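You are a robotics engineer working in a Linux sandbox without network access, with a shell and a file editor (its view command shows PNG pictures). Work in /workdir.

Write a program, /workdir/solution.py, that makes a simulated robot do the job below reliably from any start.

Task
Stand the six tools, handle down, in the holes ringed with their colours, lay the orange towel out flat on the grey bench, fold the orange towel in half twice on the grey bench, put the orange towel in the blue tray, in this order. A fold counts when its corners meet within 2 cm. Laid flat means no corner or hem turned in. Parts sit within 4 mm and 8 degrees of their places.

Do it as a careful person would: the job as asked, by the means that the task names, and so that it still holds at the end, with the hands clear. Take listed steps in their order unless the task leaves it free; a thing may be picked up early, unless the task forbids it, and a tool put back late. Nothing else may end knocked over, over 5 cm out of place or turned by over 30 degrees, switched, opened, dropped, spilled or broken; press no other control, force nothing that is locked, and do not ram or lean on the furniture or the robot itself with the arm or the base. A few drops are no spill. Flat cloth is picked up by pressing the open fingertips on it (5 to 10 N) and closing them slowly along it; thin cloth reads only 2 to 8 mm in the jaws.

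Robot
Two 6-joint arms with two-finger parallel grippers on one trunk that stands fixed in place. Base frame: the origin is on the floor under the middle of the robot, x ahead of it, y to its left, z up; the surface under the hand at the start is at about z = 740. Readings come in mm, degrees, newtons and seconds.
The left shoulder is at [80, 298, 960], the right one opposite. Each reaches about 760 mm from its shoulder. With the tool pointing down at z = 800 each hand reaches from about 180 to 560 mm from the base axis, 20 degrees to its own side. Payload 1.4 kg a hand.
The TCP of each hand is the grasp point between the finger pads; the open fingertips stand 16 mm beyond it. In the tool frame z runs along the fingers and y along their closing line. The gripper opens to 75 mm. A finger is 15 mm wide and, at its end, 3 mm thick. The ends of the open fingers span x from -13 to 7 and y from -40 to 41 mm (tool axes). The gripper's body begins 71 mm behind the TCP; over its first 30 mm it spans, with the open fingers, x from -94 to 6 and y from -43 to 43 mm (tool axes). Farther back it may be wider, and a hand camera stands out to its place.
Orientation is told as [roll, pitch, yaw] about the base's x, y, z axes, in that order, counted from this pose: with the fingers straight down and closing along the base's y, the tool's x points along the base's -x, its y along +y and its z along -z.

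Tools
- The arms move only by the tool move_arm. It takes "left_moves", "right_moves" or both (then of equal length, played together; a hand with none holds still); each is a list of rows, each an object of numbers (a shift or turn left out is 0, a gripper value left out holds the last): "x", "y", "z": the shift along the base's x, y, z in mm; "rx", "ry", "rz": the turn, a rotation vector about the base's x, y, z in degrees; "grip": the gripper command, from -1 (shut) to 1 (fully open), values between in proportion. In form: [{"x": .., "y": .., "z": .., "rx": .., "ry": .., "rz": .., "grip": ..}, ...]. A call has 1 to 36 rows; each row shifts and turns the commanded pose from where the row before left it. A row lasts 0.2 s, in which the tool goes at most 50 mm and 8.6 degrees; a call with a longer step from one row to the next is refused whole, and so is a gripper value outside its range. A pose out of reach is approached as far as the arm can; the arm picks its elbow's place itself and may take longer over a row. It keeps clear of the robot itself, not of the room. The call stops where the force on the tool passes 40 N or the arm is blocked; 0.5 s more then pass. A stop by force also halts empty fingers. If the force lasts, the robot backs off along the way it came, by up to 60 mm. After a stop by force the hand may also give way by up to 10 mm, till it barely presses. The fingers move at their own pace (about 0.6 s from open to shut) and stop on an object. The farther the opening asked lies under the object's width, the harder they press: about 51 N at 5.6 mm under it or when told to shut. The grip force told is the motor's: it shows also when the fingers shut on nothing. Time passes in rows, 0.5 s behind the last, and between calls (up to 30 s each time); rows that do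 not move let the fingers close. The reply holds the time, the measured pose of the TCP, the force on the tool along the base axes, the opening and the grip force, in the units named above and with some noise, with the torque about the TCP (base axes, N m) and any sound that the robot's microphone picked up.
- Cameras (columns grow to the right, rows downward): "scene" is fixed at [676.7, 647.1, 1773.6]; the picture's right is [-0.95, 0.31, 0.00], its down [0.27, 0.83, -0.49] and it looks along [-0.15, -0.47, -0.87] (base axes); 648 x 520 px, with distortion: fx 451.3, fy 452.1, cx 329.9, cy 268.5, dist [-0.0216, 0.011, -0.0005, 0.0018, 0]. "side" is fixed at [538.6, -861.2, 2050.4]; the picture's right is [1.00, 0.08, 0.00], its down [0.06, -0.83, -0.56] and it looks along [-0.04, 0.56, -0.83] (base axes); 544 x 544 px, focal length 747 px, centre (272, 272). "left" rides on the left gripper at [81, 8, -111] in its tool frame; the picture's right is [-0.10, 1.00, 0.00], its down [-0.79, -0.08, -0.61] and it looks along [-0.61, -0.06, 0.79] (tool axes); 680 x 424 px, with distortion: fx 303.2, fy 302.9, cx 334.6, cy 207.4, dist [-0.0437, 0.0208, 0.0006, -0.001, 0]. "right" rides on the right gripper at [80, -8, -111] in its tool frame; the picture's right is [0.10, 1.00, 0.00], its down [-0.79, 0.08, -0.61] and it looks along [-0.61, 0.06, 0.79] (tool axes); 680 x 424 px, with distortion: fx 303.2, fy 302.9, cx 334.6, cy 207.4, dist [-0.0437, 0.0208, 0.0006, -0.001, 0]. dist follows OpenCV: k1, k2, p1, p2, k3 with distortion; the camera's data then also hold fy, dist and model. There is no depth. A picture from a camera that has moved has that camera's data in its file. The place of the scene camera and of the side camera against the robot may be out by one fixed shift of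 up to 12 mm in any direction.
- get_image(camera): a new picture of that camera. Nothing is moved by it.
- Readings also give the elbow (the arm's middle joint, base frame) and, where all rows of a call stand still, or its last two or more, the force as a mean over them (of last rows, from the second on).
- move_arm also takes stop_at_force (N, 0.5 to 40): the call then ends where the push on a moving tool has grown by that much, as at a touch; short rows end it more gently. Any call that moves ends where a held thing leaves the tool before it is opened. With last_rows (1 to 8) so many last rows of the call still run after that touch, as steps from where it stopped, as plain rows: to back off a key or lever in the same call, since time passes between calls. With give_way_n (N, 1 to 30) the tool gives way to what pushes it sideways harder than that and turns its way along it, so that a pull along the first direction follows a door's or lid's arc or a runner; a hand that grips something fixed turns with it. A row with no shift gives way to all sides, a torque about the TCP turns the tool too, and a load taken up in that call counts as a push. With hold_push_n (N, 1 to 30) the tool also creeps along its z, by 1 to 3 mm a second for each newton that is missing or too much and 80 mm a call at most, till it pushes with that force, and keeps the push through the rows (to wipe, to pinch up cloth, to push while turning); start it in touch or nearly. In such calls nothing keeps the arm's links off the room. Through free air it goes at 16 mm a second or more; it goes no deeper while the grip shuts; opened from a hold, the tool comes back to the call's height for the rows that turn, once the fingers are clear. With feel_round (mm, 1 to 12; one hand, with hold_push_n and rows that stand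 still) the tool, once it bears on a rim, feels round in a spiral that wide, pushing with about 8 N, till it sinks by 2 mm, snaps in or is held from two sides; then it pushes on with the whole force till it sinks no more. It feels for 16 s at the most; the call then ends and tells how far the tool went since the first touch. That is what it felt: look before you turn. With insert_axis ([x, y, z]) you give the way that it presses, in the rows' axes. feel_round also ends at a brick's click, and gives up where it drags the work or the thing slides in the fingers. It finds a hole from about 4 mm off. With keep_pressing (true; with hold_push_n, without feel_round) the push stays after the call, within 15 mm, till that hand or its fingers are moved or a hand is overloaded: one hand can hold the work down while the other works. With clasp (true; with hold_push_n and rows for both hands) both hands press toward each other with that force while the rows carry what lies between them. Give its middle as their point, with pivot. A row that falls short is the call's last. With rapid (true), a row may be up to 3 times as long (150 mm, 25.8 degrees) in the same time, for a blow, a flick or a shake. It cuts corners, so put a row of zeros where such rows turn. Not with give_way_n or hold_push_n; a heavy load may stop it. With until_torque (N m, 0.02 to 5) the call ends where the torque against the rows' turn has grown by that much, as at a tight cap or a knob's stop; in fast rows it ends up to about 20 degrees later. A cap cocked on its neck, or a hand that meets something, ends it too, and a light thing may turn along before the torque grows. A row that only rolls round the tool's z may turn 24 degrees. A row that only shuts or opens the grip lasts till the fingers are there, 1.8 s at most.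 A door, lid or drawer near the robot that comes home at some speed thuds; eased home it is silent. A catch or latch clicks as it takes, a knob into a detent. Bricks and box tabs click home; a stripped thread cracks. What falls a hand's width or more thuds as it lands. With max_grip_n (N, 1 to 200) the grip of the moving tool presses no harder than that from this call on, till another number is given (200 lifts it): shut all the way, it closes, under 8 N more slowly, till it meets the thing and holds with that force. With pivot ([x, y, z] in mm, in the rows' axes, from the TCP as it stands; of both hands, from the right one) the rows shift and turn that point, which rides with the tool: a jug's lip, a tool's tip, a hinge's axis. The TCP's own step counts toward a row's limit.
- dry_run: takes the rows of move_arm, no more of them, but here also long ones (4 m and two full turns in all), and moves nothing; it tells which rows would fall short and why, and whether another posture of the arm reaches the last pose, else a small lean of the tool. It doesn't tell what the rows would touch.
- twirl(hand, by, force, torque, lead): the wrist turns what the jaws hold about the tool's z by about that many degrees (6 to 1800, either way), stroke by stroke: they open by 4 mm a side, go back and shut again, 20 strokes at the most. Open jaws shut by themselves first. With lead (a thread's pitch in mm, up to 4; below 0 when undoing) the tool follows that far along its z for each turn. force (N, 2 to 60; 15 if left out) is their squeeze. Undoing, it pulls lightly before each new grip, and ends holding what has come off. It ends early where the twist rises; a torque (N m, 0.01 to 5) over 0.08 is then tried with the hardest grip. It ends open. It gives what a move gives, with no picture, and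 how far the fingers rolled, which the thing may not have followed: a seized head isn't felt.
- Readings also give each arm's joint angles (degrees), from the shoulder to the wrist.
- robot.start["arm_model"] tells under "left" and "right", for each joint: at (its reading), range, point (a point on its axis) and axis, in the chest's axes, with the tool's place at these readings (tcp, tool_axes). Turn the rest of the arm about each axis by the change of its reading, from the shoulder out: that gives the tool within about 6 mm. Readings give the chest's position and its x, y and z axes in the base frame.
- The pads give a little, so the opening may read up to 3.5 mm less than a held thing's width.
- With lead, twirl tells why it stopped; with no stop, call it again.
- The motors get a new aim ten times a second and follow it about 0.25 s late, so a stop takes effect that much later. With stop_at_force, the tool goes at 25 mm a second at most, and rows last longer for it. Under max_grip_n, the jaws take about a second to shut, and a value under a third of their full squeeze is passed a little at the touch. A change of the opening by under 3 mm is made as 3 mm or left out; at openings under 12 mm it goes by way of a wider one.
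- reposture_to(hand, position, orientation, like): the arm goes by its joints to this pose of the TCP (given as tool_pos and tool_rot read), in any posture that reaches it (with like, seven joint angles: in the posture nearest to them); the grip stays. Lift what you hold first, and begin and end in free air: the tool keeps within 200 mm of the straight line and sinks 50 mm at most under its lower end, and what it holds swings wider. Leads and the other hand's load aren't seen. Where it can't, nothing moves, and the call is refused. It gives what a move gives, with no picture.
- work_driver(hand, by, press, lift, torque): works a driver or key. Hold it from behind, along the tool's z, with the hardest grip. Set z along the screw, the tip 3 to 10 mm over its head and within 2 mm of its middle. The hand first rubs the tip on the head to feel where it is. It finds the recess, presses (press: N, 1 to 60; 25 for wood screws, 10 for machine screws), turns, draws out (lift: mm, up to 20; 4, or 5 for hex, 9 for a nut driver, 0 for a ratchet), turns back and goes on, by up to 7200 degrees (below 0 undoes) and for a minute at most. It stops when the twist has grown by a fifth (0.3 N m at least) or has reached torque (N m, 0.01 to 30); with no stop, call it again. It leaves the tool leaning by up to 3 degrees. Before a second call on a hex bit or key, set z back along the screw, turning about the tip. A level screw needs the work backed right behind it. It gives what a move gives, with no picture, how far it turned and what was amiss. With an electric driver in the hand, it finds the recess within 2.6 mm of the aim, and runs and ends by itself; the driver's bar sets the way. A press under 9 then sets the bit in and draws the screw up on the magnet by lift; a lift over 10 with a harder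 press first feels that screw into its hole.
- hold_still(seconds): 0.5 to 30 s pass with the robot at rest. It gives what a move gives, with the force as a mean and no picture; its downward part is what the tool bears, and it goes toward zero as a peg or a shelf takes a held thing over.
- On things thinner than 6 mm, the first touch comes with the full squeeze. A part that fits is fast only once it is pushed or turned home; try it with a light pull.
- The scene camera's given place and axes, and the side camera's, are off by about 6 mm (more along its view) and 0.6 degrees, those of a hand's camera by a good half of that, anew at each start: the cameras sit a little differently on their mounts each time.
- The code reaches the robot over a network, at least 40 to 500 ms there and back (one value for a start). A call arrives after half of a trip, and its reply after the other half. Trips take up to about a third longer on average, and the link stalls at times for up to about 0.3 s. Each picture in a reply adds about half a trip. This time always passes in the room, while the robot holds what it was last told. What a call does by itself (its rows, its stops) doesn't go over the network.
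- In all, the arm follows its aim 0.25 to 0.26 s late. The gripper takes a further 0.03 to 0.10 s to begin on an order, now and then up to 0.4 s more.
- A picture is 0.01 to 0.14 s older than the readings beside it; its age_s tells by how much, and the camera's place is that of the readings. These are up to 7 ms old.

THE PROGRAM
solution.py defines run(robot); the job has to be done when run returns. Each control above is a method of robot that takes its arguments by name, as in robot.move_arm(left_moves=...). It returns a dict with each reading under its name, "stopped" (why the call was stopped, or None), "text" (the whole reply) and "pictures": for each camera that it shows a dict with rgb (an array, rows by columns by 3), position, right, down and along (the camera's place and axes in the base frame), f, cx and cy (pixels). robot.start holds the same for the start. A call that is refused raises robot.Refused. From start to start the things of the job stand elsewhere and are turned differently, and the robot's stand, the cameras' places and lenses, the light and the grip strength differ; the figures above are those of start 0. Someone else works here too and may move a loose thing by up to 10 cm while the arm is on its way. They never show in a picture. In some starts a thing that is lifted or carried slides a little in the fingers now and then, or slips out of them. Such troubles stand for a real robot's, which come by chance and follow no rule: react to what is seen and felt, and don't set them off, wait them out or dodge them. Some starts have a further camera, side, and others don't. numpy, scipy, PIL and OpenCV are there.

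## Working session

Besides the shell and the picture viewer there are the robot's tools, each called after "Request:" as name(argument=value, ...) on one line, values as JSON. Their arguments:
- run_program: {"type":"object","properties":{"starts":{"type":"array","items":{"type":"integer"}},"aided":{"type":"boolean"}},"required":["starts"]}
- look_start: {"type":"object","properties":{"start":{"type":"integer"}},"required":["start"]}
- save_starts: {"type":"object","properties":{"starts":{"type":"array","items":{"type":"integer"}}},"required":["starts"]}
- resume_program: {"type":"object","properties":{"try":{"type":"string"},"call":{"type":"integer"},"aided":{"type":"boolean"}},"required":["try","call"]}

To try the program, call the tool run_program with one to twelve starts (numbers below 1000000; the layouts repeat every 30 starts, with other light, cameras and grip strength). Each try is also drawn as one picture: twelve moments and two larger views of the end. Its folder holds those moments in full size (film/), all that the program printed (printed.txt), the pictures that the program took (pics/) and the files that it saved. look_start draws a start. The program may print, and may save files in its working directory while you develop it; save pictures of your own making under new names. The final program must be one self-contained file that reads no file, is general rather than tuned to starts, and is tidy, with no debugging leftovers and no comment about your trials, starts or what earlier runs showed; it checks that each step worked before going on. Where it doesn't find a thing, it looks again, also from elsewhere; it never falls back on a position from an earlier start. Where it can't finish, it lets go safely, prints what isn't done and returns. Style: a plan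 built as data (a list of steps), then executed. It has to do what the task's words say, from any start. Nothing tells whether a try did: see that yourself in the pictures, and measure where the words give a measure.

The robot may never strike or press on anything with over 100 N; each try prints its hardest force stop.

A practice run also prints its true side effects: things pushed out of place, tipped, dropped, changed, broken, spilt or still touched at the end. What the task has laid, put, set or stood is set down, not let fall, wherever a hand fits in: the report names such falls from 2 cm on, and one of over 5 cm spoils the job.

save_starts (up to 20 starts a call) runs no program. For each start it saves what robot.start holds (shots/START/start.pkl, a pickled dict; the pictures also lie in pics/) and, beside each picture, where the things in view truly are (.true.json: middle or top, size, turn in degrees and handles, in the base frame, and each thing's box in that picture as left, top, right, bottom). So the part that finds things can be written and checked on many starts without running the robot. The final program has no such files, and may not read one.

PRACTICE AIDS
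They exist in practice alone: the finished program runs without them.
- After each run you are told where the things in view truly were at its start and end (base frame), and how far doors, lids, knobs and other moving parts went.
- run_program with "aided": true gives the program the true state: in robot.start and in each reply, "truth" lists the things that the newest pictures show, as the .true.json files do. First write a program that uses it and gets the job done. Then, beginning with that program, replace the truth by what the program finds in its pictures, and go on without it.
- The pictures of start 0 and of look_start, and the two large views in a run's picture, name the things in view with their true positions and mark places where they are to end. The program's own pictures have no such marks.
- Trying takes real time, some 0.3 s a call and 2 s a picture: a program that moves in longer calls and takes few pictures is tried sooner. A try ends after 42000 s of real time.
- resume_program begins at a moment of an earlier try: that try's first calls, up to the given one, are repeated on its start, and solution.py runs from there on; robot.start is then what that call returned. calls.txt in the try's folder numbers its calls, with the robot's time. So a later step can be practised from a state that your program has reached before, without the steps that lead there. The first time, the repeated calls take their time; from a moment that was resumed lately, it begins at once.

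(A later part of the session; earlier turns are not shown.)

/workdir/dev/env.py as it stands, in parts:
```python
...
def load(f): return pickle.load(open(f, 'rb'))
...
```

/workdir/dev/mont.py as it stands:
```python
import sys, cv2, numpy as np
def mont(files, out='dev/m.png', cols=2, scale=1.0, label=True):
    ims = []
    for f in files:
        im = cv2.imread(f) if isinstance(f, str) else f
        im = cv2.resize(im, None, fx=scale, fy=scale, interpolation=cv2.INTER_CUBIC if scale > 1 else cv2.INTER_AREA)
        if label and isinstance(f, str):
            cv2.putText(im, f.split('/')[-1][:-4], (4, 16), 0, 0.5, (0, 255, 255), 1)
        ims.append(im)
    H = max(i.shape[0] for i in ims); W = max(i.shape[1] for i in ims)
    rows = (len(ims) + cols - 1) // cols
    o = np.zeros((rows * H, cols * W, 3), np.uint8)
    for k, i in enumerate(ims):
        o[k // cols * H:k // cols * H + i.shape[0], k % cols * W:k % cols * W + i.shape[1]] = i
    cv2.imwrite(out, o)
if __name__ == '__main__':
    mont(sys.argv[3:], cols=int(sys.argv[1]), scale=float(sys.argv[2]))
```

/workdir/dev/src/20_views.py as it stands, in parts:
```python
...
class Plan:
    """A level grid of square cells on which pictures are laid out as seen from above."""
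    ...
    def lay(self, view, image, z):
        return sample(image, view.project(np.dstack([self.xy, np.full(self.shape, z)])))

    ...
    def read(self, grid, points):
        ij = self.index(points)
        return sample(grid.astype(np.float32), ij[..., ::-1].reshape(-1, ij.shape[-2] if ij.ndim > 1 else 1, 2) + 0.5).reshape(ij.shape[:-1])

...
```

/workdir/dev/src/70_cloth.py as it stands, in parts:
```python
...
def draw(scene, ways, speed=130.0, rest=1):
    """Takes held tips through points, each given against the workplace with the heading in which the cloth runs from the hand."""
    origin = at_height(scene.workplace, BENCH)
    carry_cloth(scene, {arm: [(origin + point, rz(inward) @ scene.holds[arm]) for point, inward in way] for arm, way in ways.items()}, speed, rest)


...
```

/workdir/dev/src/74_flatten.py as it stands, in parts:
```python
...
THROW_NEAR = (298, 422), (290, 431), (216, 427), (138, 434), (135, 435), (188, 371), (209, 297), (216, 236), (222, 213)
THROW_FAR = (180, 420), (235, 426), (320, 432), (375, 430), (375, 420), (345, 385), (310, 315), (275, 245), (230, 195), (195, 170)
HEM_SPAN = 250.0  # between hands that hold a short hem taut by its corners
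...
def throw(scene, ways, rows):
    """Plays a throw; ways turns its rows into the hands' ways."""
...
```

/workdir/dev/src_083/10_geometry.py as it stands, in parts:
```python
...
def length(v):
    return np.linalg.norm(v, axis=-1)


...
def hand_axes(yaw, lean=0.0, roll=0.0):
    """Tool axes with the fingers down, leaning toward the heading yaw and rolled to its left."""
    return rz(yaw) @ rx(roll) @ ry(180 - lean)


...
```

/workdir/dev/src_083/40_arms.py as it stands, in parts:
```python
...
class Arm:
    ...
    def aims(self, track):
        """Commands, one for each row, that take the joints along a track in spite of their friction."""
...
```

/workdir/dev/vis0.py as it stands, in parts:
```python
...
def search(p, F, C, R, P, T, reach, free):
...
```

View /workdir/runs/084_start165/film/10_1173s.png

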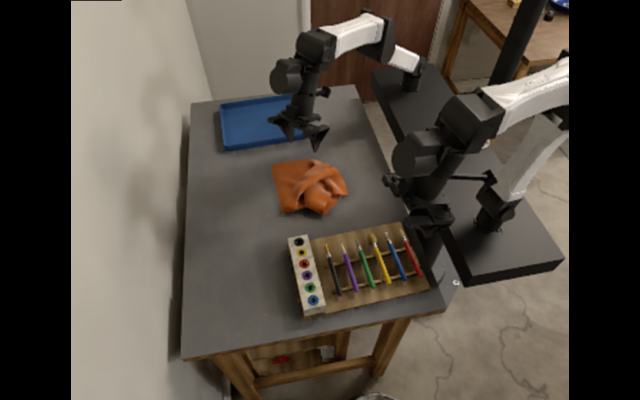

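```bash
cd /workdir; cat dev/env.py; python3 - <<'E'
import pickle
d=pickle.load(open('shots/0/start.pkl','rb')) if __import__('os').path.exists('shots/0/start.pkl') else None
if d:
    for k,v in d['arm_model']['right'].items() if isinstance(d['arm_model']['right'],dict) else enumerate(d['arm_model']['right']): print(k,v)
E
```

```text
import glob, sys
sys.path.insert(0, '/workdir/dev')
for _f in sorted(glob.glob('/workdir/dev/src/[0-9]*.py')) + ['/workdir/dev/devlib.py']:
    exec(compile(open(_f).read(), _f, 'exec'))
ALIAS()
from mont import mont
def LOG(*a): print(*[round(float(x), 2) if isinstance(x, (float, np.floating)) else x for x in a])
def SAVE(name, image): pass
def DUMP(name, thing): pass
def load(f): return pickle.load(open(f, 'rb'))
import json
def picture_of(f):
    p = json.load(open(f[:-4] + '.json')); p['rgb'] = cv2.imread(f)[..., ::-1].copy(); return p
class Replay:
    "gives the pictures of a run in their order"
    def __init__(self, run):
        self.start = load('/workdir/shots/%s/start.pkl' % run.split('start')[1])
        self.files = [f for f in sorted(glob.glob('/workdir/runs/%s/pics/*.png' % run)) if not os.path.basename(f).startswith('000')]
    def get_image(self, camera):
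        f = self.files.pop(0); assert camera in os.path.basename(f), (f, camera)
        return {'pictures': {camera: picture_of(f)}}
def survey_views(run, n=14):
    r = Replay(run); rig = Rig(r); views = []
    while len(views) < n:
        name = os.path.basename(r.files[0])[:-4].split('_')[-1]
        if name == 'right' and len(views) > 4 and views[-1].name == 'left': break
        views.append(rig.look(name))
    return rig, views
class Fake:
    "a robot that goes exactly where it is told"
    Refused = Exception
    def __init__(self, scene): self.scene = scene
def fake(scene):
    rig = scene.rig
    def play(aims, grips=None, rest=0, **k):
        for a in aims:
            a.aim = aims[a][-1]; a.q = a.aim.copy()
            if grips and a in grips: a.width = max(grips[a][-1], 4)
        return True
    rig.play = play
    for a in rig.arms.values(): a.aims = lambda track: track
at [46.57, 21.23, 0.0, 78.97, 79.04, 88.78, 45.36]
range [[-148.0, 173.0], [-88.0, 118.0], [0.0, 0.0], [2.0, 175.0], [-88.0, 88.0], [2.0, 178.0], [-118.0, 118.0]]
point [[60.0, -300.0, -40.9], [73.7, -285.5, 0.0], [73.7, -285.5, 0.0], [139.5, -216.0, 246.1], [312.5, -33.2, 261.7], [340.4, -3.8, 188.2], [313.0, -31.7, 152.4]]
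axis [[0.0, 0.0, 1.0], [-0.7262, 0.6875, 0.0], [0.0, 0.0, 0.0], [-0.7262, 0.6875, 0.0], [-0.7262, 0.6875, 0.0], [-0.6874, -0.7261, -0.0131], [-0.0064, 0.0241, -0.9997]]
slides [False, False, False, False, False, False, False]
tcp [268.2, -29.4, 21.7]
tool_axes [[-0.9998, -0.0213, 0.0059], [-0.0211, 0.9995, 0.0243], [-0.0064, 0.0241, -0.9997]]
```

```bash
cd /workdir; python3 dev/v.py 084 169 155 | fold -w 220; awk '$1>570 && $1<700' runs/084_start169/log.txt | grep -v "carry\|travel\|  low" | cut -c1-260
```

```text
169: tray |0.3 R2:28/f0.14/w4.2 trail373 L0:54/f0.80/w4.6 S470>450 flaps L3:68/f0.05/w4.2 A2(71,96 w182 z17 51%) |0.53 !the right hand cannot get at the towel!
    R2:100/f0.80/w4.0 trail244 L0:70/f0.14/w6.7 S380>338 trail221 R1:111/f0.22/w7.8 S285>278 S380>321 trail264 L0:27/f0.10/w4.2 S380>359 trail316 R2:19/f0.09/w4.6 S380>375 S470>457 flaps L3:25/f0.11/w4.2 A2(49,49 w188 z9
 62%) |0.62 L0:12/f0.07/w4.0 R1:63/f0.02/w6.3 A2(52,146 w269 z3 61%) |0.62 L3:11/f0.09/w4.8 R2:16/f0.13/w4.6 T3(275,230 w297 z3 62%) |0.64 L3:9/f0.04/w4.6 R2:13/f0.11/w4.6 T3(319,276 w297 z3 69%) |0.71 L3:7/f0.19/w5.0 R2
:13/f0.14/w5.0 A2(112,92 w292 z8 73%) |0.74 L0:13/f0.17/w4.4 R1:15/f0.03/w4.2 T3(271,302 w258 z8 74%) |0.76 L0:10/f0.08/w5.0 R1:16/f0.13/w4.2 T3(317,285 w289 z8 68%) |0.71 !it does not come to lie flat! <NOT #389 t873 0.
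71 768.0 [284. 408. 312. 270. 408. 290.]>
    !the tray has moved!
    !the tray has moved!
    !the tray has moved!
    !the tray has moved!
    !the tray has moved!
    !the tray is not back in its place!
155: tray |0.28 R2:13/f0.09/w3.5 trail404 L0:13/f0.15/w3.5 S470>458 flaps L3:63/f0.16/w4.2 A2(64,62 w202 z10 62%) |0.64 L0:44/f0.14/w6.7 R1:10/f0.07/w4.2 A2(155,86 w124 z3 57%) |0.58 pinch/w8.0 trail228 L3:98/f0.16/w4.8 
S285>272 S380>314 trail205 R2:131/f0.19/w8.0 S285>277 S380>321 trail242 L3:12/f0.07/w3.8 S380>372 S470>433 flaps R2:10/f0.13/w3.8 A2(45,46 w293 z11 79%) |0.79 L0:6/f0.09/w3.8 R1:16/f0.09/w3.8 T3(425,418 w298 z3 99%) <DON
E #257 t593 1.0 755.0 [285. 505. 410. 404. 497. 298.]>
    pinch/w3.2,3.8 <DONE #308 t672 0.51 759.0 [278. 280.   8.   3. 285. 287.]>
    <DONE #322 t704 0.5 757.0 [287. 289.   8.   3. 294. 296.]>
    pinch/w9.0,8.6 <DONE #373 t782 0.27 774.0 [13.  9.  7. 22.  7. 17.]>
    pinch/w9.0 pinch/w9.3 pinch/w9.0 <DONE #428 t913 0.26 783.0 [10. 10. 25. 20. 21. 34.]>
    tray tray tray tray tray !the tray is not back in its place!
 574.7 #257    tray rs [ 411.5 -404.2] 0.84 [240. 304. 232. 320.] 0.96
 574.7 #257 workplace [245.  -79.5] 97.53 -189.61 moved [ 17.1 -61.7 -13.3] ([422.0, -393.0, 755.0], -88.0)
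 574.7 #257   slab [[295, 18], [294, -194], [639, -245], [606, 19]] [349. 213. 311. 268.] 0.72 lack [ 2.4 15.9 17.8  2.8] creased 8080.0 | [[603,34,752],[612,-134,769],[391,-227,743],[297,26,743]] 0.62
 574.7 #257 UNFLAT open 0.62 top 795.0 pairs [168. 336. 306. 240. 353. 270.] by height [[0, 0, 743], [94, -253, 743], [306, 8, 752], [315, -160, 769]] tray ([422.0, -393.0, 755.0], -88.0)
 574.7 #257   slab [[295, 18], [294, -194], [639, -245], [606, 19]] [349. 213. 311. 268.] 0.72 lack [ 2.4 15.9 17.8  2.8] creased 8080.0 | [[603,34,752],[612,-134,769],[391,-227,743],[297,26,743]] 0.62
 574.7 #257   hem [296.  16. 740.] [ 378. -242.  740.] 270.72 [30.4 10.8] 0.05 0.13 0.0 77424.0
 574.7 #257   hem [302.  12. 740.] [ 378. -242.  740.] 265.13 [29.8  9.8] 0.8 0.13 0.0 77424.0
 583.0 #259   tip left [296.  16. 740.] -42.02 0.05 seen [302.  16. 740.] -43.22 0.09 | [[603,34,752],[612,-134,769],[391,-227,743],[297,26,743]] 0.62
 591.5 #263   shut [ 4.8 -5.1  4.5] [-3.   2.5  6.6] 4.8 | [[594,37,750],[605,-131,767],[388,-226,743],[322,4,744]] 0.6
 597.2 #266   tip right [ 378. -242.  740.] 96.87 0.13 seen [ 378. -238.  740.] 100.15 0.13 | [[593,38,750],[604,-130,767],[386,-224,743],[328,-2,787]] 0.59
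 606.6 #271   shut [-0.1 -6.1 -0.6] [ 0.  -0.9  7. ] 4.6 | [[591,38,750],[603,-130,767],[384,-205,743],[329,-3,788]] 0.58
 616.5 #274   hang 4.6 4.4 | [[440,95,791],[441,-200,778],[430,-186,1160],[413,43,1158]] 0.11
 620.5 #275   thrown 4.0 10 [191.3 115.6 163.1] [ 197.1 -122.8  168.2] | [[531,114,743],[524,-181,743],[451,-181,907],[429,44,903]] 0.34
 624.7 #276   TOWARD 3 [245.  -79.5] | [[520,105,743],[475,-189,743],[294,-197,748],[279,40,753]] 0.62
 633.8 #283    tray rs [ 411.3 -404.1] 0.84 [240. 304. 240. 320.] 0.95
 633.8 #283 workplace [245.  -79.5] 97.53 -189.61 moved [ 17.  -61.6 -13.3] ([422.0, -393.0, 755.0], -88.0)
 633.8 #283   slab [[244, 59], [251, -237], [492, -222], [534, 73]] [242. 297. 291. 299.] 0.81 lack [3.1 7.5 3.7 8.6] creased 508.0 | [[520,105,743],[475,-189,743],[267,-222,743],[248,63,743]] 0.64
 633.8 #283 UNFLAT open 0.64 top 767.0 pairs [297. 413. 275. 211. 339. 286.] by height [[0, 0, 743], [-45, -294, 743], [-253, -327, 743], [-272, -42, 743]] tray ([422.0, -393.0, 755.0], -88.0)
 633.8 #283   slab [[244, 59], [251, -237], [492, -222], [534, 73]] [242. 297. 291. 299.] 0.81 lack [3.1 7.5 3.7 8.6] creased 508.0 | [[520,105,743],[475,-189,743],[267,-222,743],[248,63,743]] 0.64
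 633.8 #283   hem [242.  52. 740.] [ 258. -234.  740.] 286.45 [49.2 44.7] 0.04 0.09 12.38 79292.0
 633.8 #283   hem [242.  52. 740.] [ 260. -228.  740.] 280.58 [48.7 49. ] 0.04 0.8 0.0 79292.0
 633.8 #283   hem [246.  50. 740.] [ 258. -234.  740.] 284.25 [48.9 43.9] 0.8 0.09 12.38 79292.0
 633.8 #283   hem [246.  50. 740.] [ 260. -228.  740.] 278.35 [48.4 48.2] 0.8 0.8 0.0 79292.0
 642.0 #285   tip left [242.  52. 740.] -37.64 0.04 seen [252.  54. 740.] -40.49 0.04 | [[520,105,743],[475,-189,743],[267,-222,743],[248,63,743]] 0.64
 651.6 #290   shut [ 5.8 -5.8  4. ] [-2.4  2.   8.3] 4.6 | [[520,105,743],[475,-186,743],[263,-216,743],[273,42,745]] 0.63
 658.3 #293   tip right [ 258. -234.  740.] 48.48 0.09 seen [ 254. -226.  740.] 43.83 0.11 | [[520,105,743],[475,-186,743],[263,-216,743],[280,34,787]] 0.61
 666.6 #297   shut [ 2.3 -2.2  1.9] [-2.4 -1.8  8.7] 4.6 | [[519,104,743],[472,-188,743],[283,-198,745],[279,32,789]] 0.6
 674.8 #300   hang 4.6 4.4 | [[450,103,791],[445,-192,776],[430,-184,1161],[413,48,1160]] 0.12
 678.7 #301   thrown 3.9 10 [200.7 116.2 170.6] [ 199.3 -127.8  164.5] | [[561,117,743],[551,-178,743],[452,-185,906],[440,46,910]] 0.34
 682.9 #302   TOWARD 3 [245.  -79.5] | [[564,105,743],[521,-189,743],[287,-197,749],[280,42,751]] 0.69
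 691.9 #309    tray rs [ 411.1 -404.3] 0.93 [240. 304. 232. 320.] 0.94
 691.9 #309 workplace [245.  -79.5] 97.53 -189.61 moved [ 16.7 -61.8 -13.3] ([422.0, -393.0, 755.0], -88.0)
 691.9 #309   slab [[241, 55], [242, -235], [513, -214], [565, 80]] [272. 291. 325. 299.] 0.84 lack [20.3  8.9  8.6  7.8] creased 2320.0 | [[564,105,743],[521,-189,743],[261,-220,743],[259,56,752]] 0.71
 691.9 #309 UNFLAT open 0.71 top 772.0 pairs [297. 444. 309. 262. 359. 276.] by height [[0, 0, 743], [-43, -294, 743], [-303, -325, 743], [-305, -49, 752]] tray ([422.0, -393.0, 755.0], -88.0)
 691.9 #309   slab [[241, 55], [242, -235], [513, -214], [565, 80]] [272. 291. 325. 299.] 0.84 lack [20.3  8.9  8.6  7.8] creased 2320.0 | [[564,105,743],[521,-189,743],[261,-220,743],[259,56,752]] 0.71
 691.9 #309   hem [244.  32. 740.] [ 250. -230.  740.] 262.07 [56.8 41.7] 0.22 0.07 3.38 86240.0
 691.9 #309   hem [244.  32. 740.] [ 254. -224.  740.] 256.2 [55.9 43.7] 0.22 0.8 0.0 86240.0
 691.9 #309   hem [264.  38. 740.] [ 250. -230.  740.] 268.37 [46.4 37.4] 0.8 0.07 3.38 86240.0
 691.9 #309   hem [264.  38. 740.] [ 254. -224.  740.] 262.19 [45.6 39.3] 0.8 0.8 0.0 86240.0
```

```bash
cd /workdir; cat dev/pick.py | head -40; ls runs/084_start169/*over.pkl; grep -h "hang " runs/084_start15[0-7]/log.txt | head -40 | cut -c1-150; grep -h "hang " runs/084_start169/log.txt | cut -c1-150
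```

```text
exec(open('/workdir/dev/env.py').read())
# usage: pick.py run tag[:k] camera cols scale [starts...]   one view per start
import glob
run,tag,cam,cols,scale=sys.argv[1:6]
k=0
if ':' in tag: tag,k=tag.split(':'); k=int(k)
dirs=sorted(glob.glob(f'/workdir/runs/{run}_start*'),key=lambda d:int(d.split('start')[-1]))
if len(sys.argv)>6: dirs=[f'/workdir/runs/{run}_start{s}' for s in sys.argv[6:]]
ims=[]
for d in dirs:
    fs=sorted(glob.glob(d+f'/d*_{tag}.pkl'))
    if not fs or k>=len(fs): continue
    vs=[v for v in load(fs[k]) if v.name in cam.split(',') or cam=='any']
    for v in vs:
        im=v.rgb[...,::-1].copy()
        if os.environ.get('TINT'):
            im[v.free==0]=(im[v.free==0]*0.6+[50,0,50]).astype(np.uint8)
            cv2.drawContours(im,cv2.findContours(v.towel.astype(np.uint8),cv2.RETR_LIST,1)[0],-1,(0,255,0),1)
        if v.name in SIDES: im=cv2.rotate(im,cv2.ROTATE_180)
        elif os.environ.get('CROP'):
            c=v.project(np.array([[450,-50,760.]]))[0].astype(int); r=int(os.environ['CROP'])
            im=cv2.resize(im[max(c[1]-r,0):c[1]+r,max(c[0]-r,0):c[0]+r],(420,420),interpolation=cv2.INTER_CUBIC)
        im=np.ascontiguousarray(im)
        cv2.putText(im,d.split('start')[-1],(5,28),0,1,(0,255,255),2)
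        ims.append(im)
mont(ims,'/workdir/dev/m.png',int(cols),float(scale))
runs/084_start169/d001_over.pkl
runs/084_start169/d003_over.pkl
runs/084_start169/d009_over.pkl
runs/084_start169/d021_over.pkl
runs/084_start169/d024_over.pkl
runs/084_start169/d027_over.pkl
runs/084_start169/d030_over.pkl
runs/084_start169/d033_over.pkl
runs/084_start169/d036_over.pkl
runs/084_start169/d039_over.pkl
 122.8 #59   hang 75.0 3.2 | [[496,-50,743],[443,-169,842],[432,-108,1231],[469,-98,950]] 0.11
 159.3 #76   hang 3.2 3.0 | [[601,150,1030],[587,21,801],[606,-295,1034],[632,-160,784]] 0.27
 198.4 #96   hang 4.8 3.0 | [[547,92,772],[575,-195,768],[574,-190,1163],[566,53,1152]] 0.13
 256.7 #121   hang 3.4 4.8 | [[569,53,1148],[566,-192,1163],[601,-237,789],[576,49,769]] 0.1
 315.0 #145   hang 4.9 4.0 | [[476,127,796],[465,-163,774],[449,-167,1158],[437,71,1164]] 0.1
 664.7 #338   hang 74.9 5.3 | [[364,-103,1004],[389,-24,1131],[360,-24,1118],[409,-166,1088]] 0.12
 717.7 #360   hang 4.8 49.8 | [[409,-9,1155],[462,-6,1154],[529,23,877],[391,83,863]] 0.11
 767.3 #381   hang 49.6 2.3 | [[505,-48,852],[368,-153,993],[396,-108,1090],[494,-104,918]] 0.15
 815.6 #401   hang 4.2 50.4 | [[411,11,1221],[369,55,1008],[485,44,755],[401,30,832]] 0.11
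 853.7 #419   hang 4.0 4.4 | [[586,152,1036],[563,9,849],[608,-293,1032],[612,-160,806]] 0.19
 892.1 #438   hang 3.8 4.2 | [[548,55,766],[583,-224,821],[574,-179,1166],[567,41,1152]] 0.09
 101.9 #45   hang 75.2 2.8 | [[362,-129,743],[355,-93,842],[393,-100,1227],[392,-148,952]] 0.11
 142.5 #63   hang 4.0 2.8 | [[602,173,996],[576,64,959],[567,-284,1044],[580,-177,782]] 0.22
 183.4 #83   hang 3.6 2.8 | [[505,93,770],[559,-193,767],[534,-188,1165],[540,57,1157]] 0.1
 243.5 #109   hang 2.8 2.8 | [[422,78,1156],[405,-167,1172],[431,-249,802],[427,41,762]] 0.11
 647.9 #321   hang 74.4 4.8 | [[313,-149,996],[379,-102,1245],[367,-97,1252],[314,-108,985]] 0.12
 701.6 #344   hang 3.6 50.4 | [[350,-49,1008],[432,27,866],[399,-49,934],[429,-66,1132]] 0.13
 769.2 #373   hang 50.0 2.4 | [[437,-37,743],[440,-179,853],[380,-109,1245],[311,-52,980]] 0.11
 809.0 #391   hang 4.4 2.4 | [[574,158,1037],[542,11,820],[562,-296,1063],[545,-133,828]] 0.22
 846.5 #409   hang 4.0 4.0 | [[538,55,1169],[549,-142,1121],[450,-258,885],[546,-7,816]] 0.13
 129.2 #58   hang 74.9 3.2 | [[406,-15,743],[443,-128,845],[390,-115,1237],[343,-169,964]] 0.13
 167.7 #75   hang 3.2 3.2 | [[548,166,1026],[561,7,781],[576,-292,1048],[592,-138,812]] 0.25
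 207.6 #93   hang 4.2 3.2 | [[570,96,774],[590,-132,766],[537,-175,1169],[560,68,1138]] 0.1
 266.6 #118   hang 6.4 3.2 | [[512,9,1186],[532,-186,1172],[562,-141,770],[617,-25,816]] 0.12
 318.5 #137   hang 74.6 6.7 | [[501,-74,1088],[339,-79,1232],[368,-22,1000],[380,-92,874]] 0.14
 370.3 #158   hang 4.5 49.6 | [[404,-16,972],[421,-29,848],[374,-32,954],[299,32,1180]] 0.15
 426.3 #180   hang 50.6 5.8 | [[374,-122,1114],[397,-112,1120],[359,-84,830],[440,-37,826]] 0.15
 466.7 #197   hang 2.6 3.8 | [[604,-229,933],[617,-284,933],[570,34,768],[554,133,1041]] 0.22
 509.0 #217   hang 2.6 3.2 | [[442,35,801],[512,-201,767],[542,-189,1165],[527,54,1168]] 0.13
 569.7 #243   hang 2.9 3.8 | [[411,74,1174],[417,-178,1169],[457,-216,777],[429,71,761]] 0.13
 107.0 #45   hang 75.1 2.2 | [[504,-21,743],[419,-109,838],[418,-59,1229],[492,-58,957]] 0.11
 150.5 #63   hang 5.9 2.2 | [[574,192,1019],[534,106,864],[596,-237,1046],[627,-100,810]] 0.25
 192.5 #82   hang 3.7 2.2 | [[500,150,786],[596,-126,765],[558,-137,1168],[564,109,1165]] 0.11
 256.2 #109   hang 2.2 2.2 | [[446,127,1163],[439,-121,1165],[490,-147,757],[486,143,757]] 0.15
 641.5 #293   hang 74.7 10.0 | [[379,3,1086],[407,6,1106],[415,5,1117],[398,-33,1045]] 0.12
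 726.6 #326   hang 74.7 5.2 | [[409,12,806],[464,-9,829],[423,-138,1161],[433,-31,1071]] 0.12
 780.2 #347   hang 7.0 50.0 | [[447,1,1022],[421,64,1218],[439,153,956],[437,31,843]] 0.15
 838.6 #368   hang 49.6 3.3 | [[378,-29,759],[480,24,863],[423,-59,1218],[457,-60,997]] 0.11
 880.5 #385   hang 4.1 3.3 | [[596,206,1034],[698,70,825],[603,-250,1021],[577,-111,813]] 0.35
 925.0 #404   hang 4.1 4.4 | [[570,108,1163],[563,-141,1167],[548,-187,788],[563,100,771]] 0.11
 124.7 #60   hang 75.0 2.3 | [[477,-164,743],[356,-130,832],[406,-129,1228],[469,-106,955]] 0.12
 162.8 #78   hang 4.2 2.3 | [[625,131,1040],[553,47,848],[584,-294,1044],[605,-153,807]] 0.18
 202.1 #96   hang 3.6 2.3 | [[508,28,750],[574,-145,759],[543,-165,1166],[522,66,1090]] 0.11
 266.6 #119   hang 75.0 3.6 | [[447,-91,822],[390,-111,887],[374,-107,1164],[483,-108,1026]] 0.1
 317.8 #141   hang 4.0 49.4 | [[380,8,1168],[443,-68,982],[359,-57,857],[305,-59,976]] 0.12
 368.7 #163   hang 50.2 7.1 | [[497,-84,859],[469,-127,971],[375,-134,1138],[364,-119,951]] 0.11
 416.0 #183   hang 3.6 50.0 | [[397,-16,1229],[415,18,1020],[462,-23,792],[382,6,870]] 0.11
 456.9 #203   hang 2.7 4.6 | [[566,139,1010],[617,19,836],[587,-305,1034],[584,-176,804]] 0.23
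 496.7 #222   hang 4.0 4.4 | [[496,46,767],[498,-86,793],[553,-198,1157],[530,32,1158]] 0.1
 556.2 #248   hang 3.6 4.2 | [[529,30,1172],[537,-160,1156],[647,-175,787],[556,27,762]] 0.08
 616.5 #274   hang 4.6 4.4 | [[440,95,791],[441,-200,778],[430,-186,1160],[413,43,1158]] 0.11
 674.8 #300   hang 4.6 4.4 | [[450,103,791],[445,-192,776],[430,-184,1161],[413,48,1160]] 0.12
 733.9 #325   hang 4.2 4.6 | [[563,100,800],[552,-194,776],[553,-196,1152],[525,30,1163]] 0.13
 793.2 #350   hang 4.4 3.1 | [[421,50,1162],[426,-189,1167],[461,-244,802],[437,45,780]] 0.11
 850.9 #375   hang 4.8 4.0 | [[420,46,1160],[418,-189,1169],[462,-238,796],[405,45,778]] 0.11
```

```bash
cd /workdir; python3 - <<'E'
exec(open('/workdir/dev/env.py').read())
ims=[]
for n in (21,24,27,30,33,36,39):
    vs=load('/workdir/runs/084_start169/d%03d_over.pkl'%n)
    plan=Plan((180,-330),(720,180),1.0)
    for v in vs[:2]:
        im=np.dstack([plan.lay(v,v.rgb[...,c].astype(np.float32),748) for c in (2,1,0)]).clip(0,255).astype(np.uint8)
        im=np.ascontiguousarray(im); cv2.putText(im,'%d%s'%(n,v.name[0]),(5,28),0,1,(0,255,255),2); ims.append(im)
mont(ims,'/workdir/dev/m.png',4,0.7)
E
```

```text
(no output)
```

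View /workdir/dev/m.png

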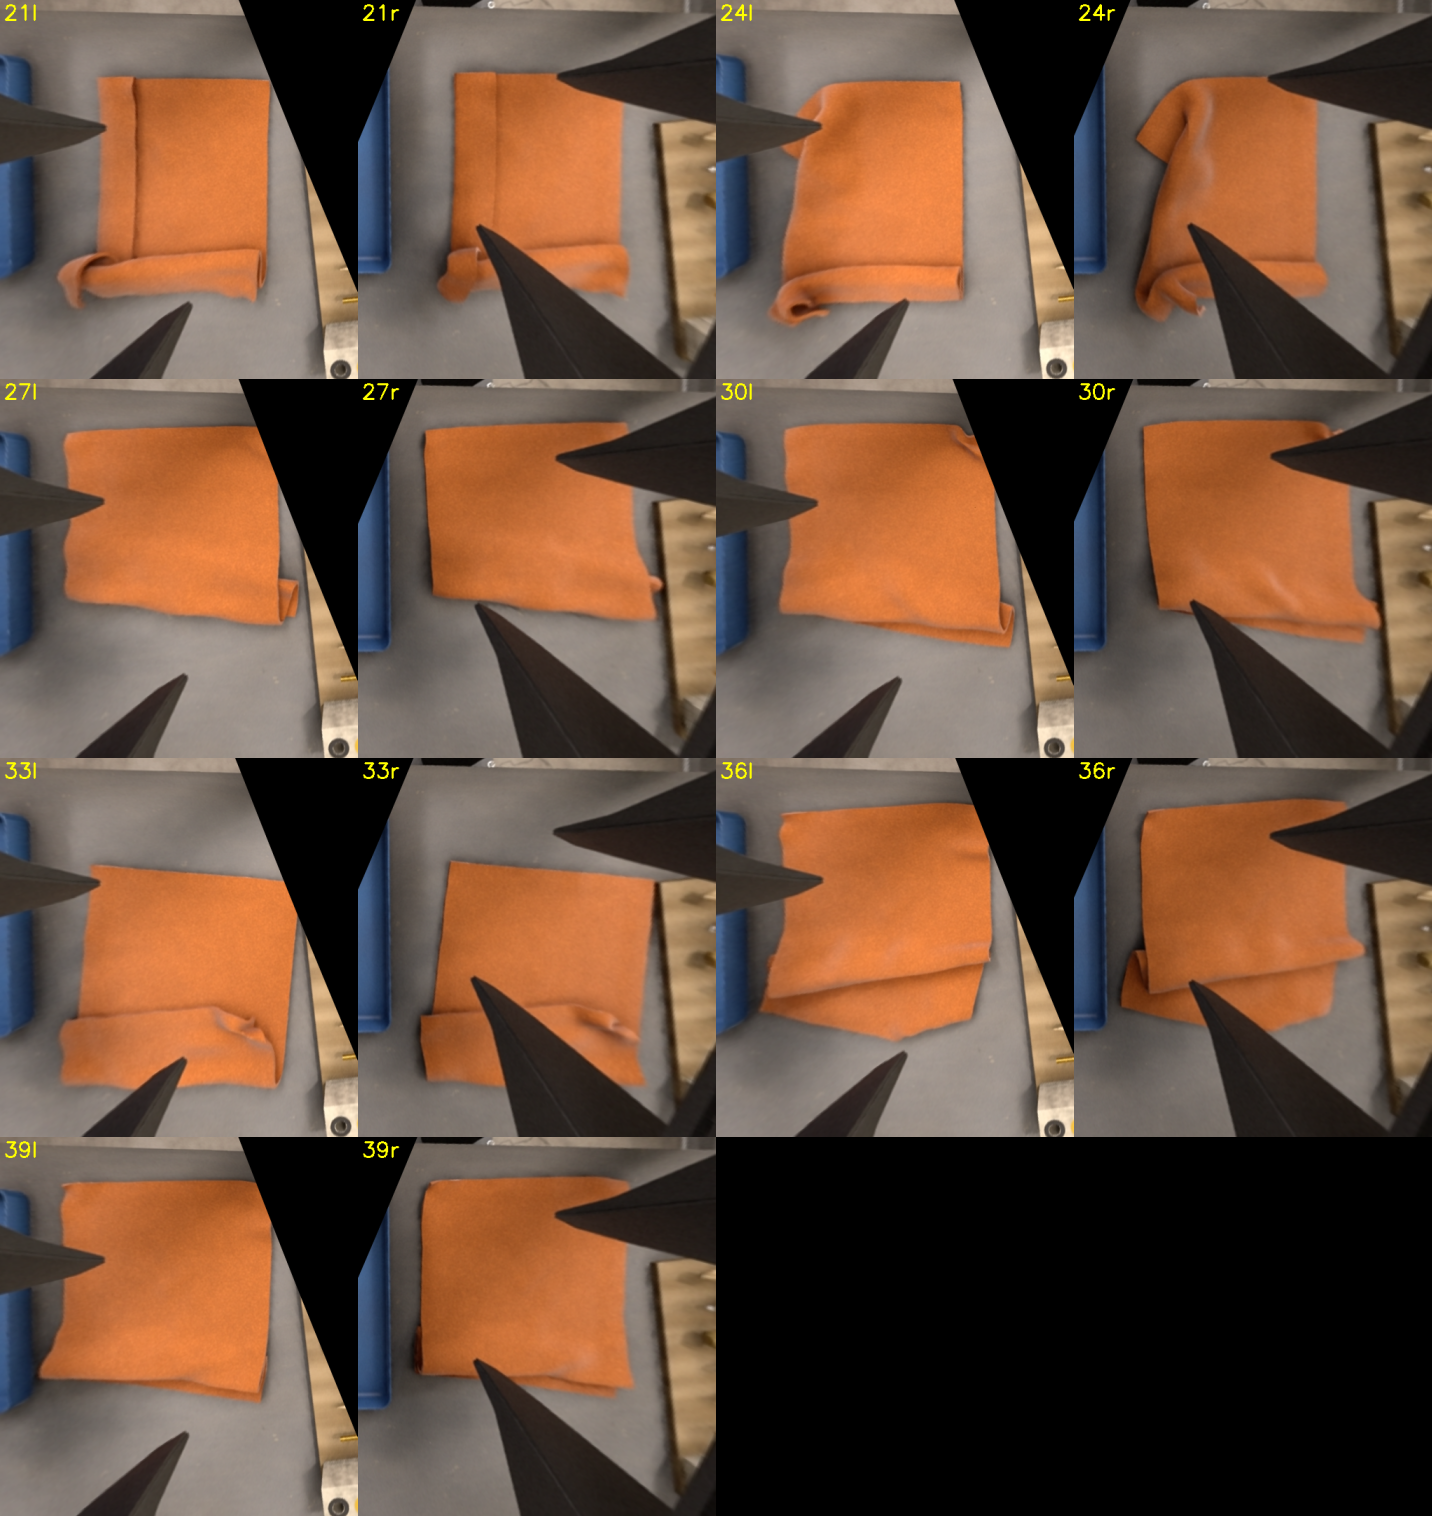

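```bash
cd /workdir; python3 - <<'E'
import re,glob,ast
import numpy as np
for d in sorted(glob.glob('runs/08[0-4]_start*')):
    L=open(d+'/log.txt').read().split('\n')
    for i,l in enumerate(L):
        if 'TOWARD 3' in l:
            th=[x for x in L[max(i-8,0):i] if 'thrown' in x][-1]; hg=[x for x in L[max(i-10,0):i] if ' hang ' in x][-1]
            cs=[x for x in L[max(i-8,0):i] if 'carry' in x]
            c=np.array(ast.literal_eval(re.search(r'\| (\[\[.*\]\])',l).group(1))); wp=[float(x) for x in re.search(r'\[(.*?)\]',l).group(1).split()]
            h=np.array(ast.literal_eval(re.search(r'\| (\[\[.*\]\])',hg).group(1))); h=h[h[:,2].argsort()]
            far=c[c[:,0].argsort()][2:]
            print(d[5:],l.split()[0],'wp',wp,'dur',th.split('thrown')[1].split()[0],'hang',(h[:2,0]-h[2:,0].mean()).round(),h[:2,2],'far',np.sort(far[:,0]-wp[0]).round(), l.split()[-1])
E
```

```text
083_start123 517.4 wp [245.0, -59.3] dur 3.6 hang [30. 36.] [773 789] far [401. 421.] 0.95
083_start123 907.8 wp [245.0, -59.3] dur 3.7 hang [18. 27.] [769 799] far [410. 426.] 0.96
083_start125 675.0 wp [245.0, -59.3] dur 3.6 hang [26. 10.] [761 788] far [416. 421.] 0.98
083_start125 903.6 wp [245.0, -59.3] dur 3.7 hang [37. 75.] [781 828] far [386. 393.] 0.88
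083_start128 560.1 wp [245.0, -89.2] dur 3.7 hang [20. 44.] [776 796] far [379. 390.] 0.88
083_start138 637.9 wp [251.7, -56.6] dur 3.8 hang [22. 39.] [778 781] far [397. 408.] 0.94
083_start138 956.8 wp [251.7, -56.6] dur 3.9 hang [27. 16.] [760 804] far [390. 418.] 0.93
084_start150 323.2 wp [272.0, -48.4] dur 4.0 hang [22. 33.] [774 796] far [394. 406.] 0.95
084_start152 251.8 wp [245.0, -26.6] dur 3.8 hang [14. 18.] [762 802] far [384. 416.] 0.94
084_start155 577.9 wp [245.0, -55.4] dur 3.8 hang [15. 43.] [761 777] far [418. 425.] 0.99
084_start156 264.7 wp [272.0, 9.1] dur 4.0 hang [44. 48.] [757 757] far [425. 436.] 0.98
084_start157 253.6 wp [245.0, -35.9] dur 4.1 hang [ 10. -12.] [774 781] far [382. 397.] 0.89
084_start159 246.5 wp [265.8, -79.8] dur 3.6 hang [21. -2.] [801 804] far [382. 408.] 0.91
084_start162 252.0 wp [245.0, -27.5] dur 3.6 hang [-0. -8.] [775 799] far [363. 392.] 0.88
084_start162 845.2 wp [245.0, -27.5] dur 3.7 hang [-14.  20.] [792 795] far [380. 381.] 0.86
084_start163 248.4 wp [245.0, -13.6] dur 3.7 hang [28. 19.] [772 781] far [403. 406.] 0.94
084_start163 855.9 wp [245.0, -13.6] dur 4.3 hang [22. 12.] [779 797] far [281. 314.] 0.68
084_start164 276.2 wp [245.0, -12.1] dur 3.6 hang [-10.  30.] [765 777] far [411. 420.] 0.94
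084_start165 238.7 wp [245.0, 0.0] dur 3.9 hang [28. 30.] [761 787] far [421. 440.] 0.98
084_start165 824.5 wp [245.0, 0.0] dur 3.7 hang [27. 24.] [781 782] far [415. 416.] 0.95
084_start167 223.2 wp [245.0, -30.8] dur 3.9 hang [29. 34.] [763 779] far [402. 413.] 0.93
084_start167 837.0 wp [245.0, -30.8] dur 3.9 hang [11. 68.] [760 786] far [411. 411.] 0.95
084_start169 624.7 wp [245.0, -79.5] dur 4.0 hang [20. 18.] [778 791] far [230. 275.] 0.62
084_start169 682.9 wp [245.0, -79.5] dur 3.9 hang [24. 28.] [776 791] far [276. 319.] 0.69
084_start169 801.3 wp [245.0, -79.5] dur 3.9 hang [14. 38.] [780 802] far [271. 302.] 0.74
084_start169 859.0 wp [245.0, -79.5] dur 3.9 hang [-14.  43.] [778 796] far [285. 317.] 0.68
```

```bash
cd /workdir; for s in 169 163 159 155 167; do echo == $s; grep -B4 "TOWARD 3" runs/084_start$s/log.txt | grep -v "^--" | cut -c1-330 | grep -v TOWARD | head -8; done
```

```text
== 169
 616.5 #274   hang 4.6 4.4 | [[440,95,791],[441,-200,778],[430,-186,1160],[413,43,1158]] 0.11
 616.5 #274    carry {'l': '70/40/11/116 70/56/25/121 70/64/26/121 70/64/26/121 70/48/13/112 70/32/12/93 70/24/24/84 70/7/10/61 70/7/20/61', 'r': '-70/40/21/116 -70/48/21/121 -70/56/22/121 -70/56/27/121 -70/48/34/112 -70/24/7/93 -70/15/21/84 -70/0/11/61 -70/0/22/61'}
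 620.5 #275   thrown 4.0 10 [191.3 115.6 163.1] [ 197.1 -122.8  168.2] | [[531,114,743],[524,-181,743],[451,-181,907],[429,44,903]] 0.34
 620.5 #275    carry {'l': '57/4/29/62 45/0/37/64 45/0/31/30', 'r': '-57/0/40/62 -45/0/46/47 -45/0/30/29'}
 674.8 #300   hang 4.6 4.4 | [[450,103,791],[445,-192,776],[430,-184,1161],[413,48,1160]] 0.12
 674.8 #300    carry {'l': '70/40/11/116 70/56/25/121 70/64/26/121 70/64/26/121 70/48/13/112 70/32/12/93 70/24/24/84 70/7/10/61 70/7/20/61', 'r': '-70/40/21/116 -70/48/21/121 -70/56/22/121 -70/56/27/121 -70/48/34/112 -70/24/7/93 -70/15/21/84 -70/0/11/61 -70/0/22/61'}
 678.7 #301   thrown 3.9 10 [200.7 116.2 170.6] [ 199.3 -127.8  164.5] | [[561,117,743],[551,-178,743],[452,-185,906],[440,46,910]] 0.34
 678.7 #301    carry {'l': '57/4/29/64 45/0/37/64 45/0/31/30', 'r': '-57/0/40/64 -45/0/46/47 -45/0/30/29'}
== 163
 240.5 #114   hang 3.6 3.6 | [[426,103,1155],[418,-145,1170],[441,-179,781],[450,113,772]] 0.1
 240.5 #114    carry {'l': '70/40/17/116 70/48/11/114 70/56/11/115 70/56/18/115 70/48/26/111 70/32/24/95 70/15/14/74 70/7/18/63 70/0/15/49', 'r': '-69/40/17/116 -69/48/16/114 -69/56/16/115 -69/56/22/115 -69/48/30/111 -69/32/25/95 -69/16/16/74 -69/8/20/63 -69/0/16/49'}
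 244.2 #115   thrown 3.7 10 [198.4 115.5 161.3] [ 197.8 -129.5  160. ] | [[449,99,903],[449,-144,920],[648,-180,744],[651,113,743]] 0.54
 244.2 #115    carry {'l': '57/0/31/59 45/0/40/79 45/0/35/30', 'r': '-57/0/35/59 -44/0/46/51 -44/0/37/30'}
 847.0 #427   hang 3.8 4.1 | [[431,109,1154],[418,-139,1167],[446,-165,779],[437,125,797]] 0.1
 847.0 #427    carry {'l': '84/42/9/92 90/48/6/115 90/56/7/116 90/56/7/116 90/48/7/112 90/24/6/91 90/15/5/76 91/16/8/60 90/14/8/62', 'r': '-70/40/17/92 -70/48/16/115 -70/56/16/116 -70/56/22/116 -70/48/30/112 -70/32/25/91 -70/15/16/76 -70/7/20/99 -70/0/16/83'}
 851.3 #428   thrown 4.3 10 [188.6 121.9 166.4] [ 194.5 -126.6  161.2] | [[441,114,904],[444,-137,917],[559,-148,744],[528,145,743]] 0.3
 851.3 #428    carry {'l': '92/21/7/43 95/30/7/37 80/14/9/36', 'r': '-57/0/35/73 -45/0/46/51 -45/0/37/30'}
== 159
 238.9 #120   hang 2.8 3.9 | [[425,24,1175],[441,-201,1173],[431,-229,804],[454,66,801]] 0.12
 238.9 #120    carry {'l': '70/48/24/120 70/56/19/121 70/64/16/121 70/64/21/118 70/56/28/115 70/40/27/101 70/24/23/83 70/7/7/62 70/7/21/61', 'r': '-70/40/16/120 -70/55/35/121 -70/64/34/121 -70/55/13/118 -70/48/23/115 -70/32/24/101 -70/15/14/83 -70/7/19/62 -70/0/16/61'}
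 242.5 #121   thrown 3.6 10 [196.4 117.4 169.1] [ 190.3 -126.   153.9] | [[454,16,931],[466,-200,907],[674,-203,747],[648,90,743]] 0.52
 242.5 #121    carry {'l': '57/4/32/63 45/0/40/61 45/0/35/47', 'r': '-57/1/35/63 -45/0/52/46 -45/0/36/28'}
== 155
 569.7 #243   hang 2.9 3.8 | [[411,74,1174],[417,-178,1169],[457,-216,777],[429,71,761]] 0.13
 569.7 #243    carry {'l': '70/39/12/116 70/56/23/120 70/63/24/120 70/55/9/116 70/48/19/112 70/32/18/96 70/15/6/74 70/7/12/60 70/0/8/49', 'r': '-70/40/18/116 -70/48/19/120 -70/55/20/120 -70/55/26/116 -70/48/33/112 -70/32/26/96 -70/15/17/74 -70/0/7/60 -70/0/18/49'}
 573.5 #244   thrown 3.8 10 [193.6 120.2 165.3] [ 197.9 -130.5  171.9] | [[436,73,920],[445,-177,928],[663,-220,743],[675,75,743]] 0.63
 573.5 #244    carry {'l': '57/0/27/32 45/0/36/66 45/0/31/30', 'r': '-57/0/36/60 -45/0/48/51 -45/0/32/30'}
== 167
 215.0 #104   hang 4.6 3.3 | [[427,87,1157],[415,-164,1171],[450,-172,763],[455,115,779]] 0.13
 215.0 #104    carry {'l': '80/40/15/118 88/49/11/93 93/61/11/81 96/54/7/68 96/54/6/70 90/35/7/70 80/16/14/76 80/8/15/59 80/0/13/49', 'r': '-70/40/16/118 -70/48/17/93 -70/55/18/81 -70/55/24/68 -70/48/31/70 -70/32/25/70 -70/15/15/76 -70/7/19/65 -70/0/16/51'}
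 218.9 #105   thrown 3.9 10 [198.8 128.2 162.7] [ 193.  -129.6  162.3] | [[444,91,906],[441,-166,913],[657,-188,747],[646,109,743]] 0.58
 218.9 #105    carry {'l': '82/0/7/41 85/14/9/22 70/0/11/38', 'r': '-57/0/33/60 -45/0/50/63 -45/0/35/30'}
 828.8 #434   hang 4.0 3.0 | [[488,112,786],[431,-150,760],[422,-159,1159],[418,83,1162]] 0.11
 828.8 #434    carry {'l': '85/40/10/117 85/48/13/116 91/57/9/96 91/57/9/96 93/49/7/89 85/32/13/98 85/15/12/76 85/7/10/58 85/0/8/50', 'r': '-70/40/16/117 -70/48/17/116 -70/55/18/96 -70/55/24/96 -70/48/31/89 -70/32/25/98 -70/15/15/76 -70/7/19/65 -70/0/16/51'}
 832.7 #435   thrown 3.9 10 [201.4 121.1 167.5] [ 198.5 -131.1  168.3] | [[655,129,744],[656,-165,743],[445,-164,912],[446,80,918]] 0.58
 832.7 #435    carry {'l': '80/0/10/37 75/0/11/61 75/7/6/35', 'r': '-57/0/33/60 -45/0/50/63 -45/0/35/30'}
```

```bash
cd /workdir; cat > dev/w1.py <<'E'
exec(open('/workdir/dev/env.py').read())
def LOG(*a): pass
class R:
    Refused=Exception
    def __init__(s,scene): s.scene=scene; s.log=[]
    def move_arm(s,**k):
        if k.get('rapid'): s.log.append(k)
        return {'stopped':None}
for run in sys.argv[1:]:
    f=sorted(glob.glob('/workdir/runs/%s/cp_*.pkl'%run),key=lambda f:int(f.split('_')[-1][:-4]))[1]
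    scene,_=load(f); rig=scene.rig; rig.robot=R(scene)
    real=rig.play
    def take(reply): rig.stopped=None
    rig.take=take
    def play(aims,grips=None,rest=0,**k):
        r=real(aims,grips,rest,**k)
        if k.get('rapid'): rig.robot.aims=aims
        for a in aims: a.q=a.aim.copy()
        return r
    rig.play=play
    for a in rig.arms.values(): a.width=4; scene.holds[a]=hand_axes(90*a.side)
    for name,rows,y,inw in (('far',THROW_FAR,-4,20),('near',THROW_NEAR,-25,20),('near160',THROW_NEAR,-25,160)):
        ways=partial(side_by_side,scene,y,HEM_SPAN,inw)
        draw(scene,ways([(200,200),(rows[0][0],380)])); throw(scene,ways,rows)
        k=rig.robot.log[-1]
        print(run,name,len(rows)-1,len(k['left_moves'])-1,[int(max(length([r['rx'],r['ry'],r['rz']]) for r in rr)) for rr in zip(k['left_moves'][:-1],k['right_moves'][:-1])],
              'joint steps',[int(x) for x in np.max([abs(np.diff(v,axis=0)).max(1) for v in rig.robot.aims.values()],0)])
E
python3 dev/w1.py 084_start{150,152,155,156,157,159,162,163,164,165,167,169}
```

```text
084_start150 far 9 9 [15, 9, 10, 4, 16, 18, 17, 7, 11] joint steps [21, 9, 24, 14, 13, 13, 20, 25]
084_start150 near 8 8 [21, 5, 5, 3, 14, 12, 5, 2] joint steps [17, 25, 3, 15, 17, 8, 6]
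084_start150 near160 8 8 [10, 11, 5, 3, 7, 12, 16, 2] joint steps [21, 22, 2, 14, 6, 12, 21]
084_start152 far 9 9 [11, 15, 1, 2, 16, 18, 8, 9, 11] joint steps [20, 8, 7, 11, 11, 6, 19, 4]
084_start152 near 8 8 [10, 4, 3, 3, 16, 11, 5, 2] joint steps [11, 16, 2, 14, 17, 7, 6]
084_start152 near160 8 8 [9, 14, 5, 3, 7, 13, 14, 3] joint steps [14, 16, 2, 13, 10, 7, 13]
084_start155 far 9 9 [13, 14, 9, 2, 14, 17, 17, 10, 11] joint steps [21, 7, 22, 11, 11, 9, 21, 20]
084_start155 near 8 8 [10, 3, 5, 5, 9, 12, 14, 2] joint steps [11, 18, 5, 23, 8, 9, 14]
084_start155 near160 8 8 [10, 7, 3, 3, 15, 10, 5, 2] joint steps [11, 17, 2, 13, 18, 7, 8]
084_start156 far 9 9 [11, 7, 4, 17, 10, 5, 18, 13, 8] joint steps [21, 6, 15, 21, 3, 27, 9, 6]
084_start156 near 8 8 [8, 3, 2, 2, 6, 12, 14, 2] joint steps [13, 19, 2, 15, 7, 9, 15]
084_start156 near160 8 8 [10, 10, 6, 11, 4, 12, 7, 3] joint steps [13, 16, 11, 26, 9, 7, 5]
084_start157 far 9 9 [25, 14, 9, 1, 16, 18, 8, 9, 11] joint steps [14, 31, 10, 11, 11, 6, 19, 4]
084_start157 near 8 8 [10, 4, 3, 3, 16, 11, 5, 2] joint steps [11, 17, 2, 14, 17, 7, 6]
084_start157 near160 8 8 [9, 14, 5, 3, 7, 18, 6, 3] joint steps [14, 15, 2, 13, 10, 17, 6]
084_start159 far 9 9 [13, 12, 9, 4, 16, 17, 17, 7, 11] joint steps [21, 7, 20, 12, 13, 14, 18, 27]
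084_start159 near 8 8 [22, 7, 5, 3, 14, 12, 5, 2] joint steps [20, 28, 3, 15, 16, 8, 6]
084_start159 near160 8 8 [10, 12, 5, 3, 16, 10, 5, 2] joint steps [14, 17, 2, 14, 17, 8, 7]
084_start162 far 9 9 [11, 15, 1, 2, 16, 18, 8, 9, 11] joint steps [20, 8, 7, 11, 11, 6, 19, 4]
084_start162 near 8 8 [10, 4, 3, 3, 16, 11, 5, 2] joint steps [11, 16, 2, 14, 17, 7, 6]
084_start162 near160 8 8 [9, 14, 5, 3, 7, 13, 14, 3] joint steps [14, 15, 2, 13, 10, 7, 13]
084_start163 far 9 9 [12, 15, 1, 2, 15, 18, 7, 9, 11] joint steps [17, 7, 6, 11, 11, 6, 19, 4]
084_start163 near 8 8 [10, 4, 3, 3, 16, 11, 7, 2] joint steps [11, 15, 2, 14, 17, 7, 4]
084_start163 near160 8 8 [10, 11, 5, 2, 7, 18, 5, 3] joint steps [14, 16, 2, 13, 7, 17, 6]
084_start164 far 9 9 [13, 15, 1, 2, 16, 18, 7, 9, 11] joint steps [19, 7, 6, 11, 11, 6, 18, 4]
084_start164 near 8 8 [10, 4, 3, 10, 16, 10, 5, 2] joint steps [11, 15, 10, 24, 16, 7, 4]
084_start164 near160 8 8 [10, 12, 5, 2, 7, 18, 5, 3] joint steps [14, 17, 2, 13, 7, 17, 6]
084_start165 far 9 9 [12, 14, 1, 2, 15, 18, 16, 9, 11] joint steps [18, 7, 6, 11, 10, 10, 18, 24]
084_start165 near 8 8 [10, 10, 3, 2, 14, 12, 5, 2] joint steps [13, 15, 2, 14, 16, 7, 4]
084_start165 near160 8 8 [10, 11, 5, 3, 16, 10, 5, 3] joint steps [14, 18, 2, 13, 17, 7, 5]
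084_start167 far 9 9 [5, 16, 1, 2, 16, 18, 8, 9, 11] joint steps [18, 8, 7, 11, 11, 6, 19, 4]
084_start167 near 8 8 [10, 4, 3, 3, 16, 11, 5, 2] joint steps [11, 16, 2, 14, 17, 7, 6]
084_start167 near160 8 8 [9, 14, 5, 3, 7, 18, 6, 3] joint steps [14, 15, 2, 13, 10, 17, 6]
084_start169 far 9 10 [13, 13, 4, 17, 13, 13, 3, 18, 9, 3] joint steps [21, 7, 14, 24, 29, 32, 10, 22]
084_start169 near 8 8 [10, 4, 5, 5, 8, 10, 14, 3] joint steps [11, 19, 5, 23, 9, 7, 13]
084_start169 near160 8 8 [23, 10, 4, 5, 7, 12, 16, 2] joint steps [25, 24, 5, 23, 10, 11, 19]
```

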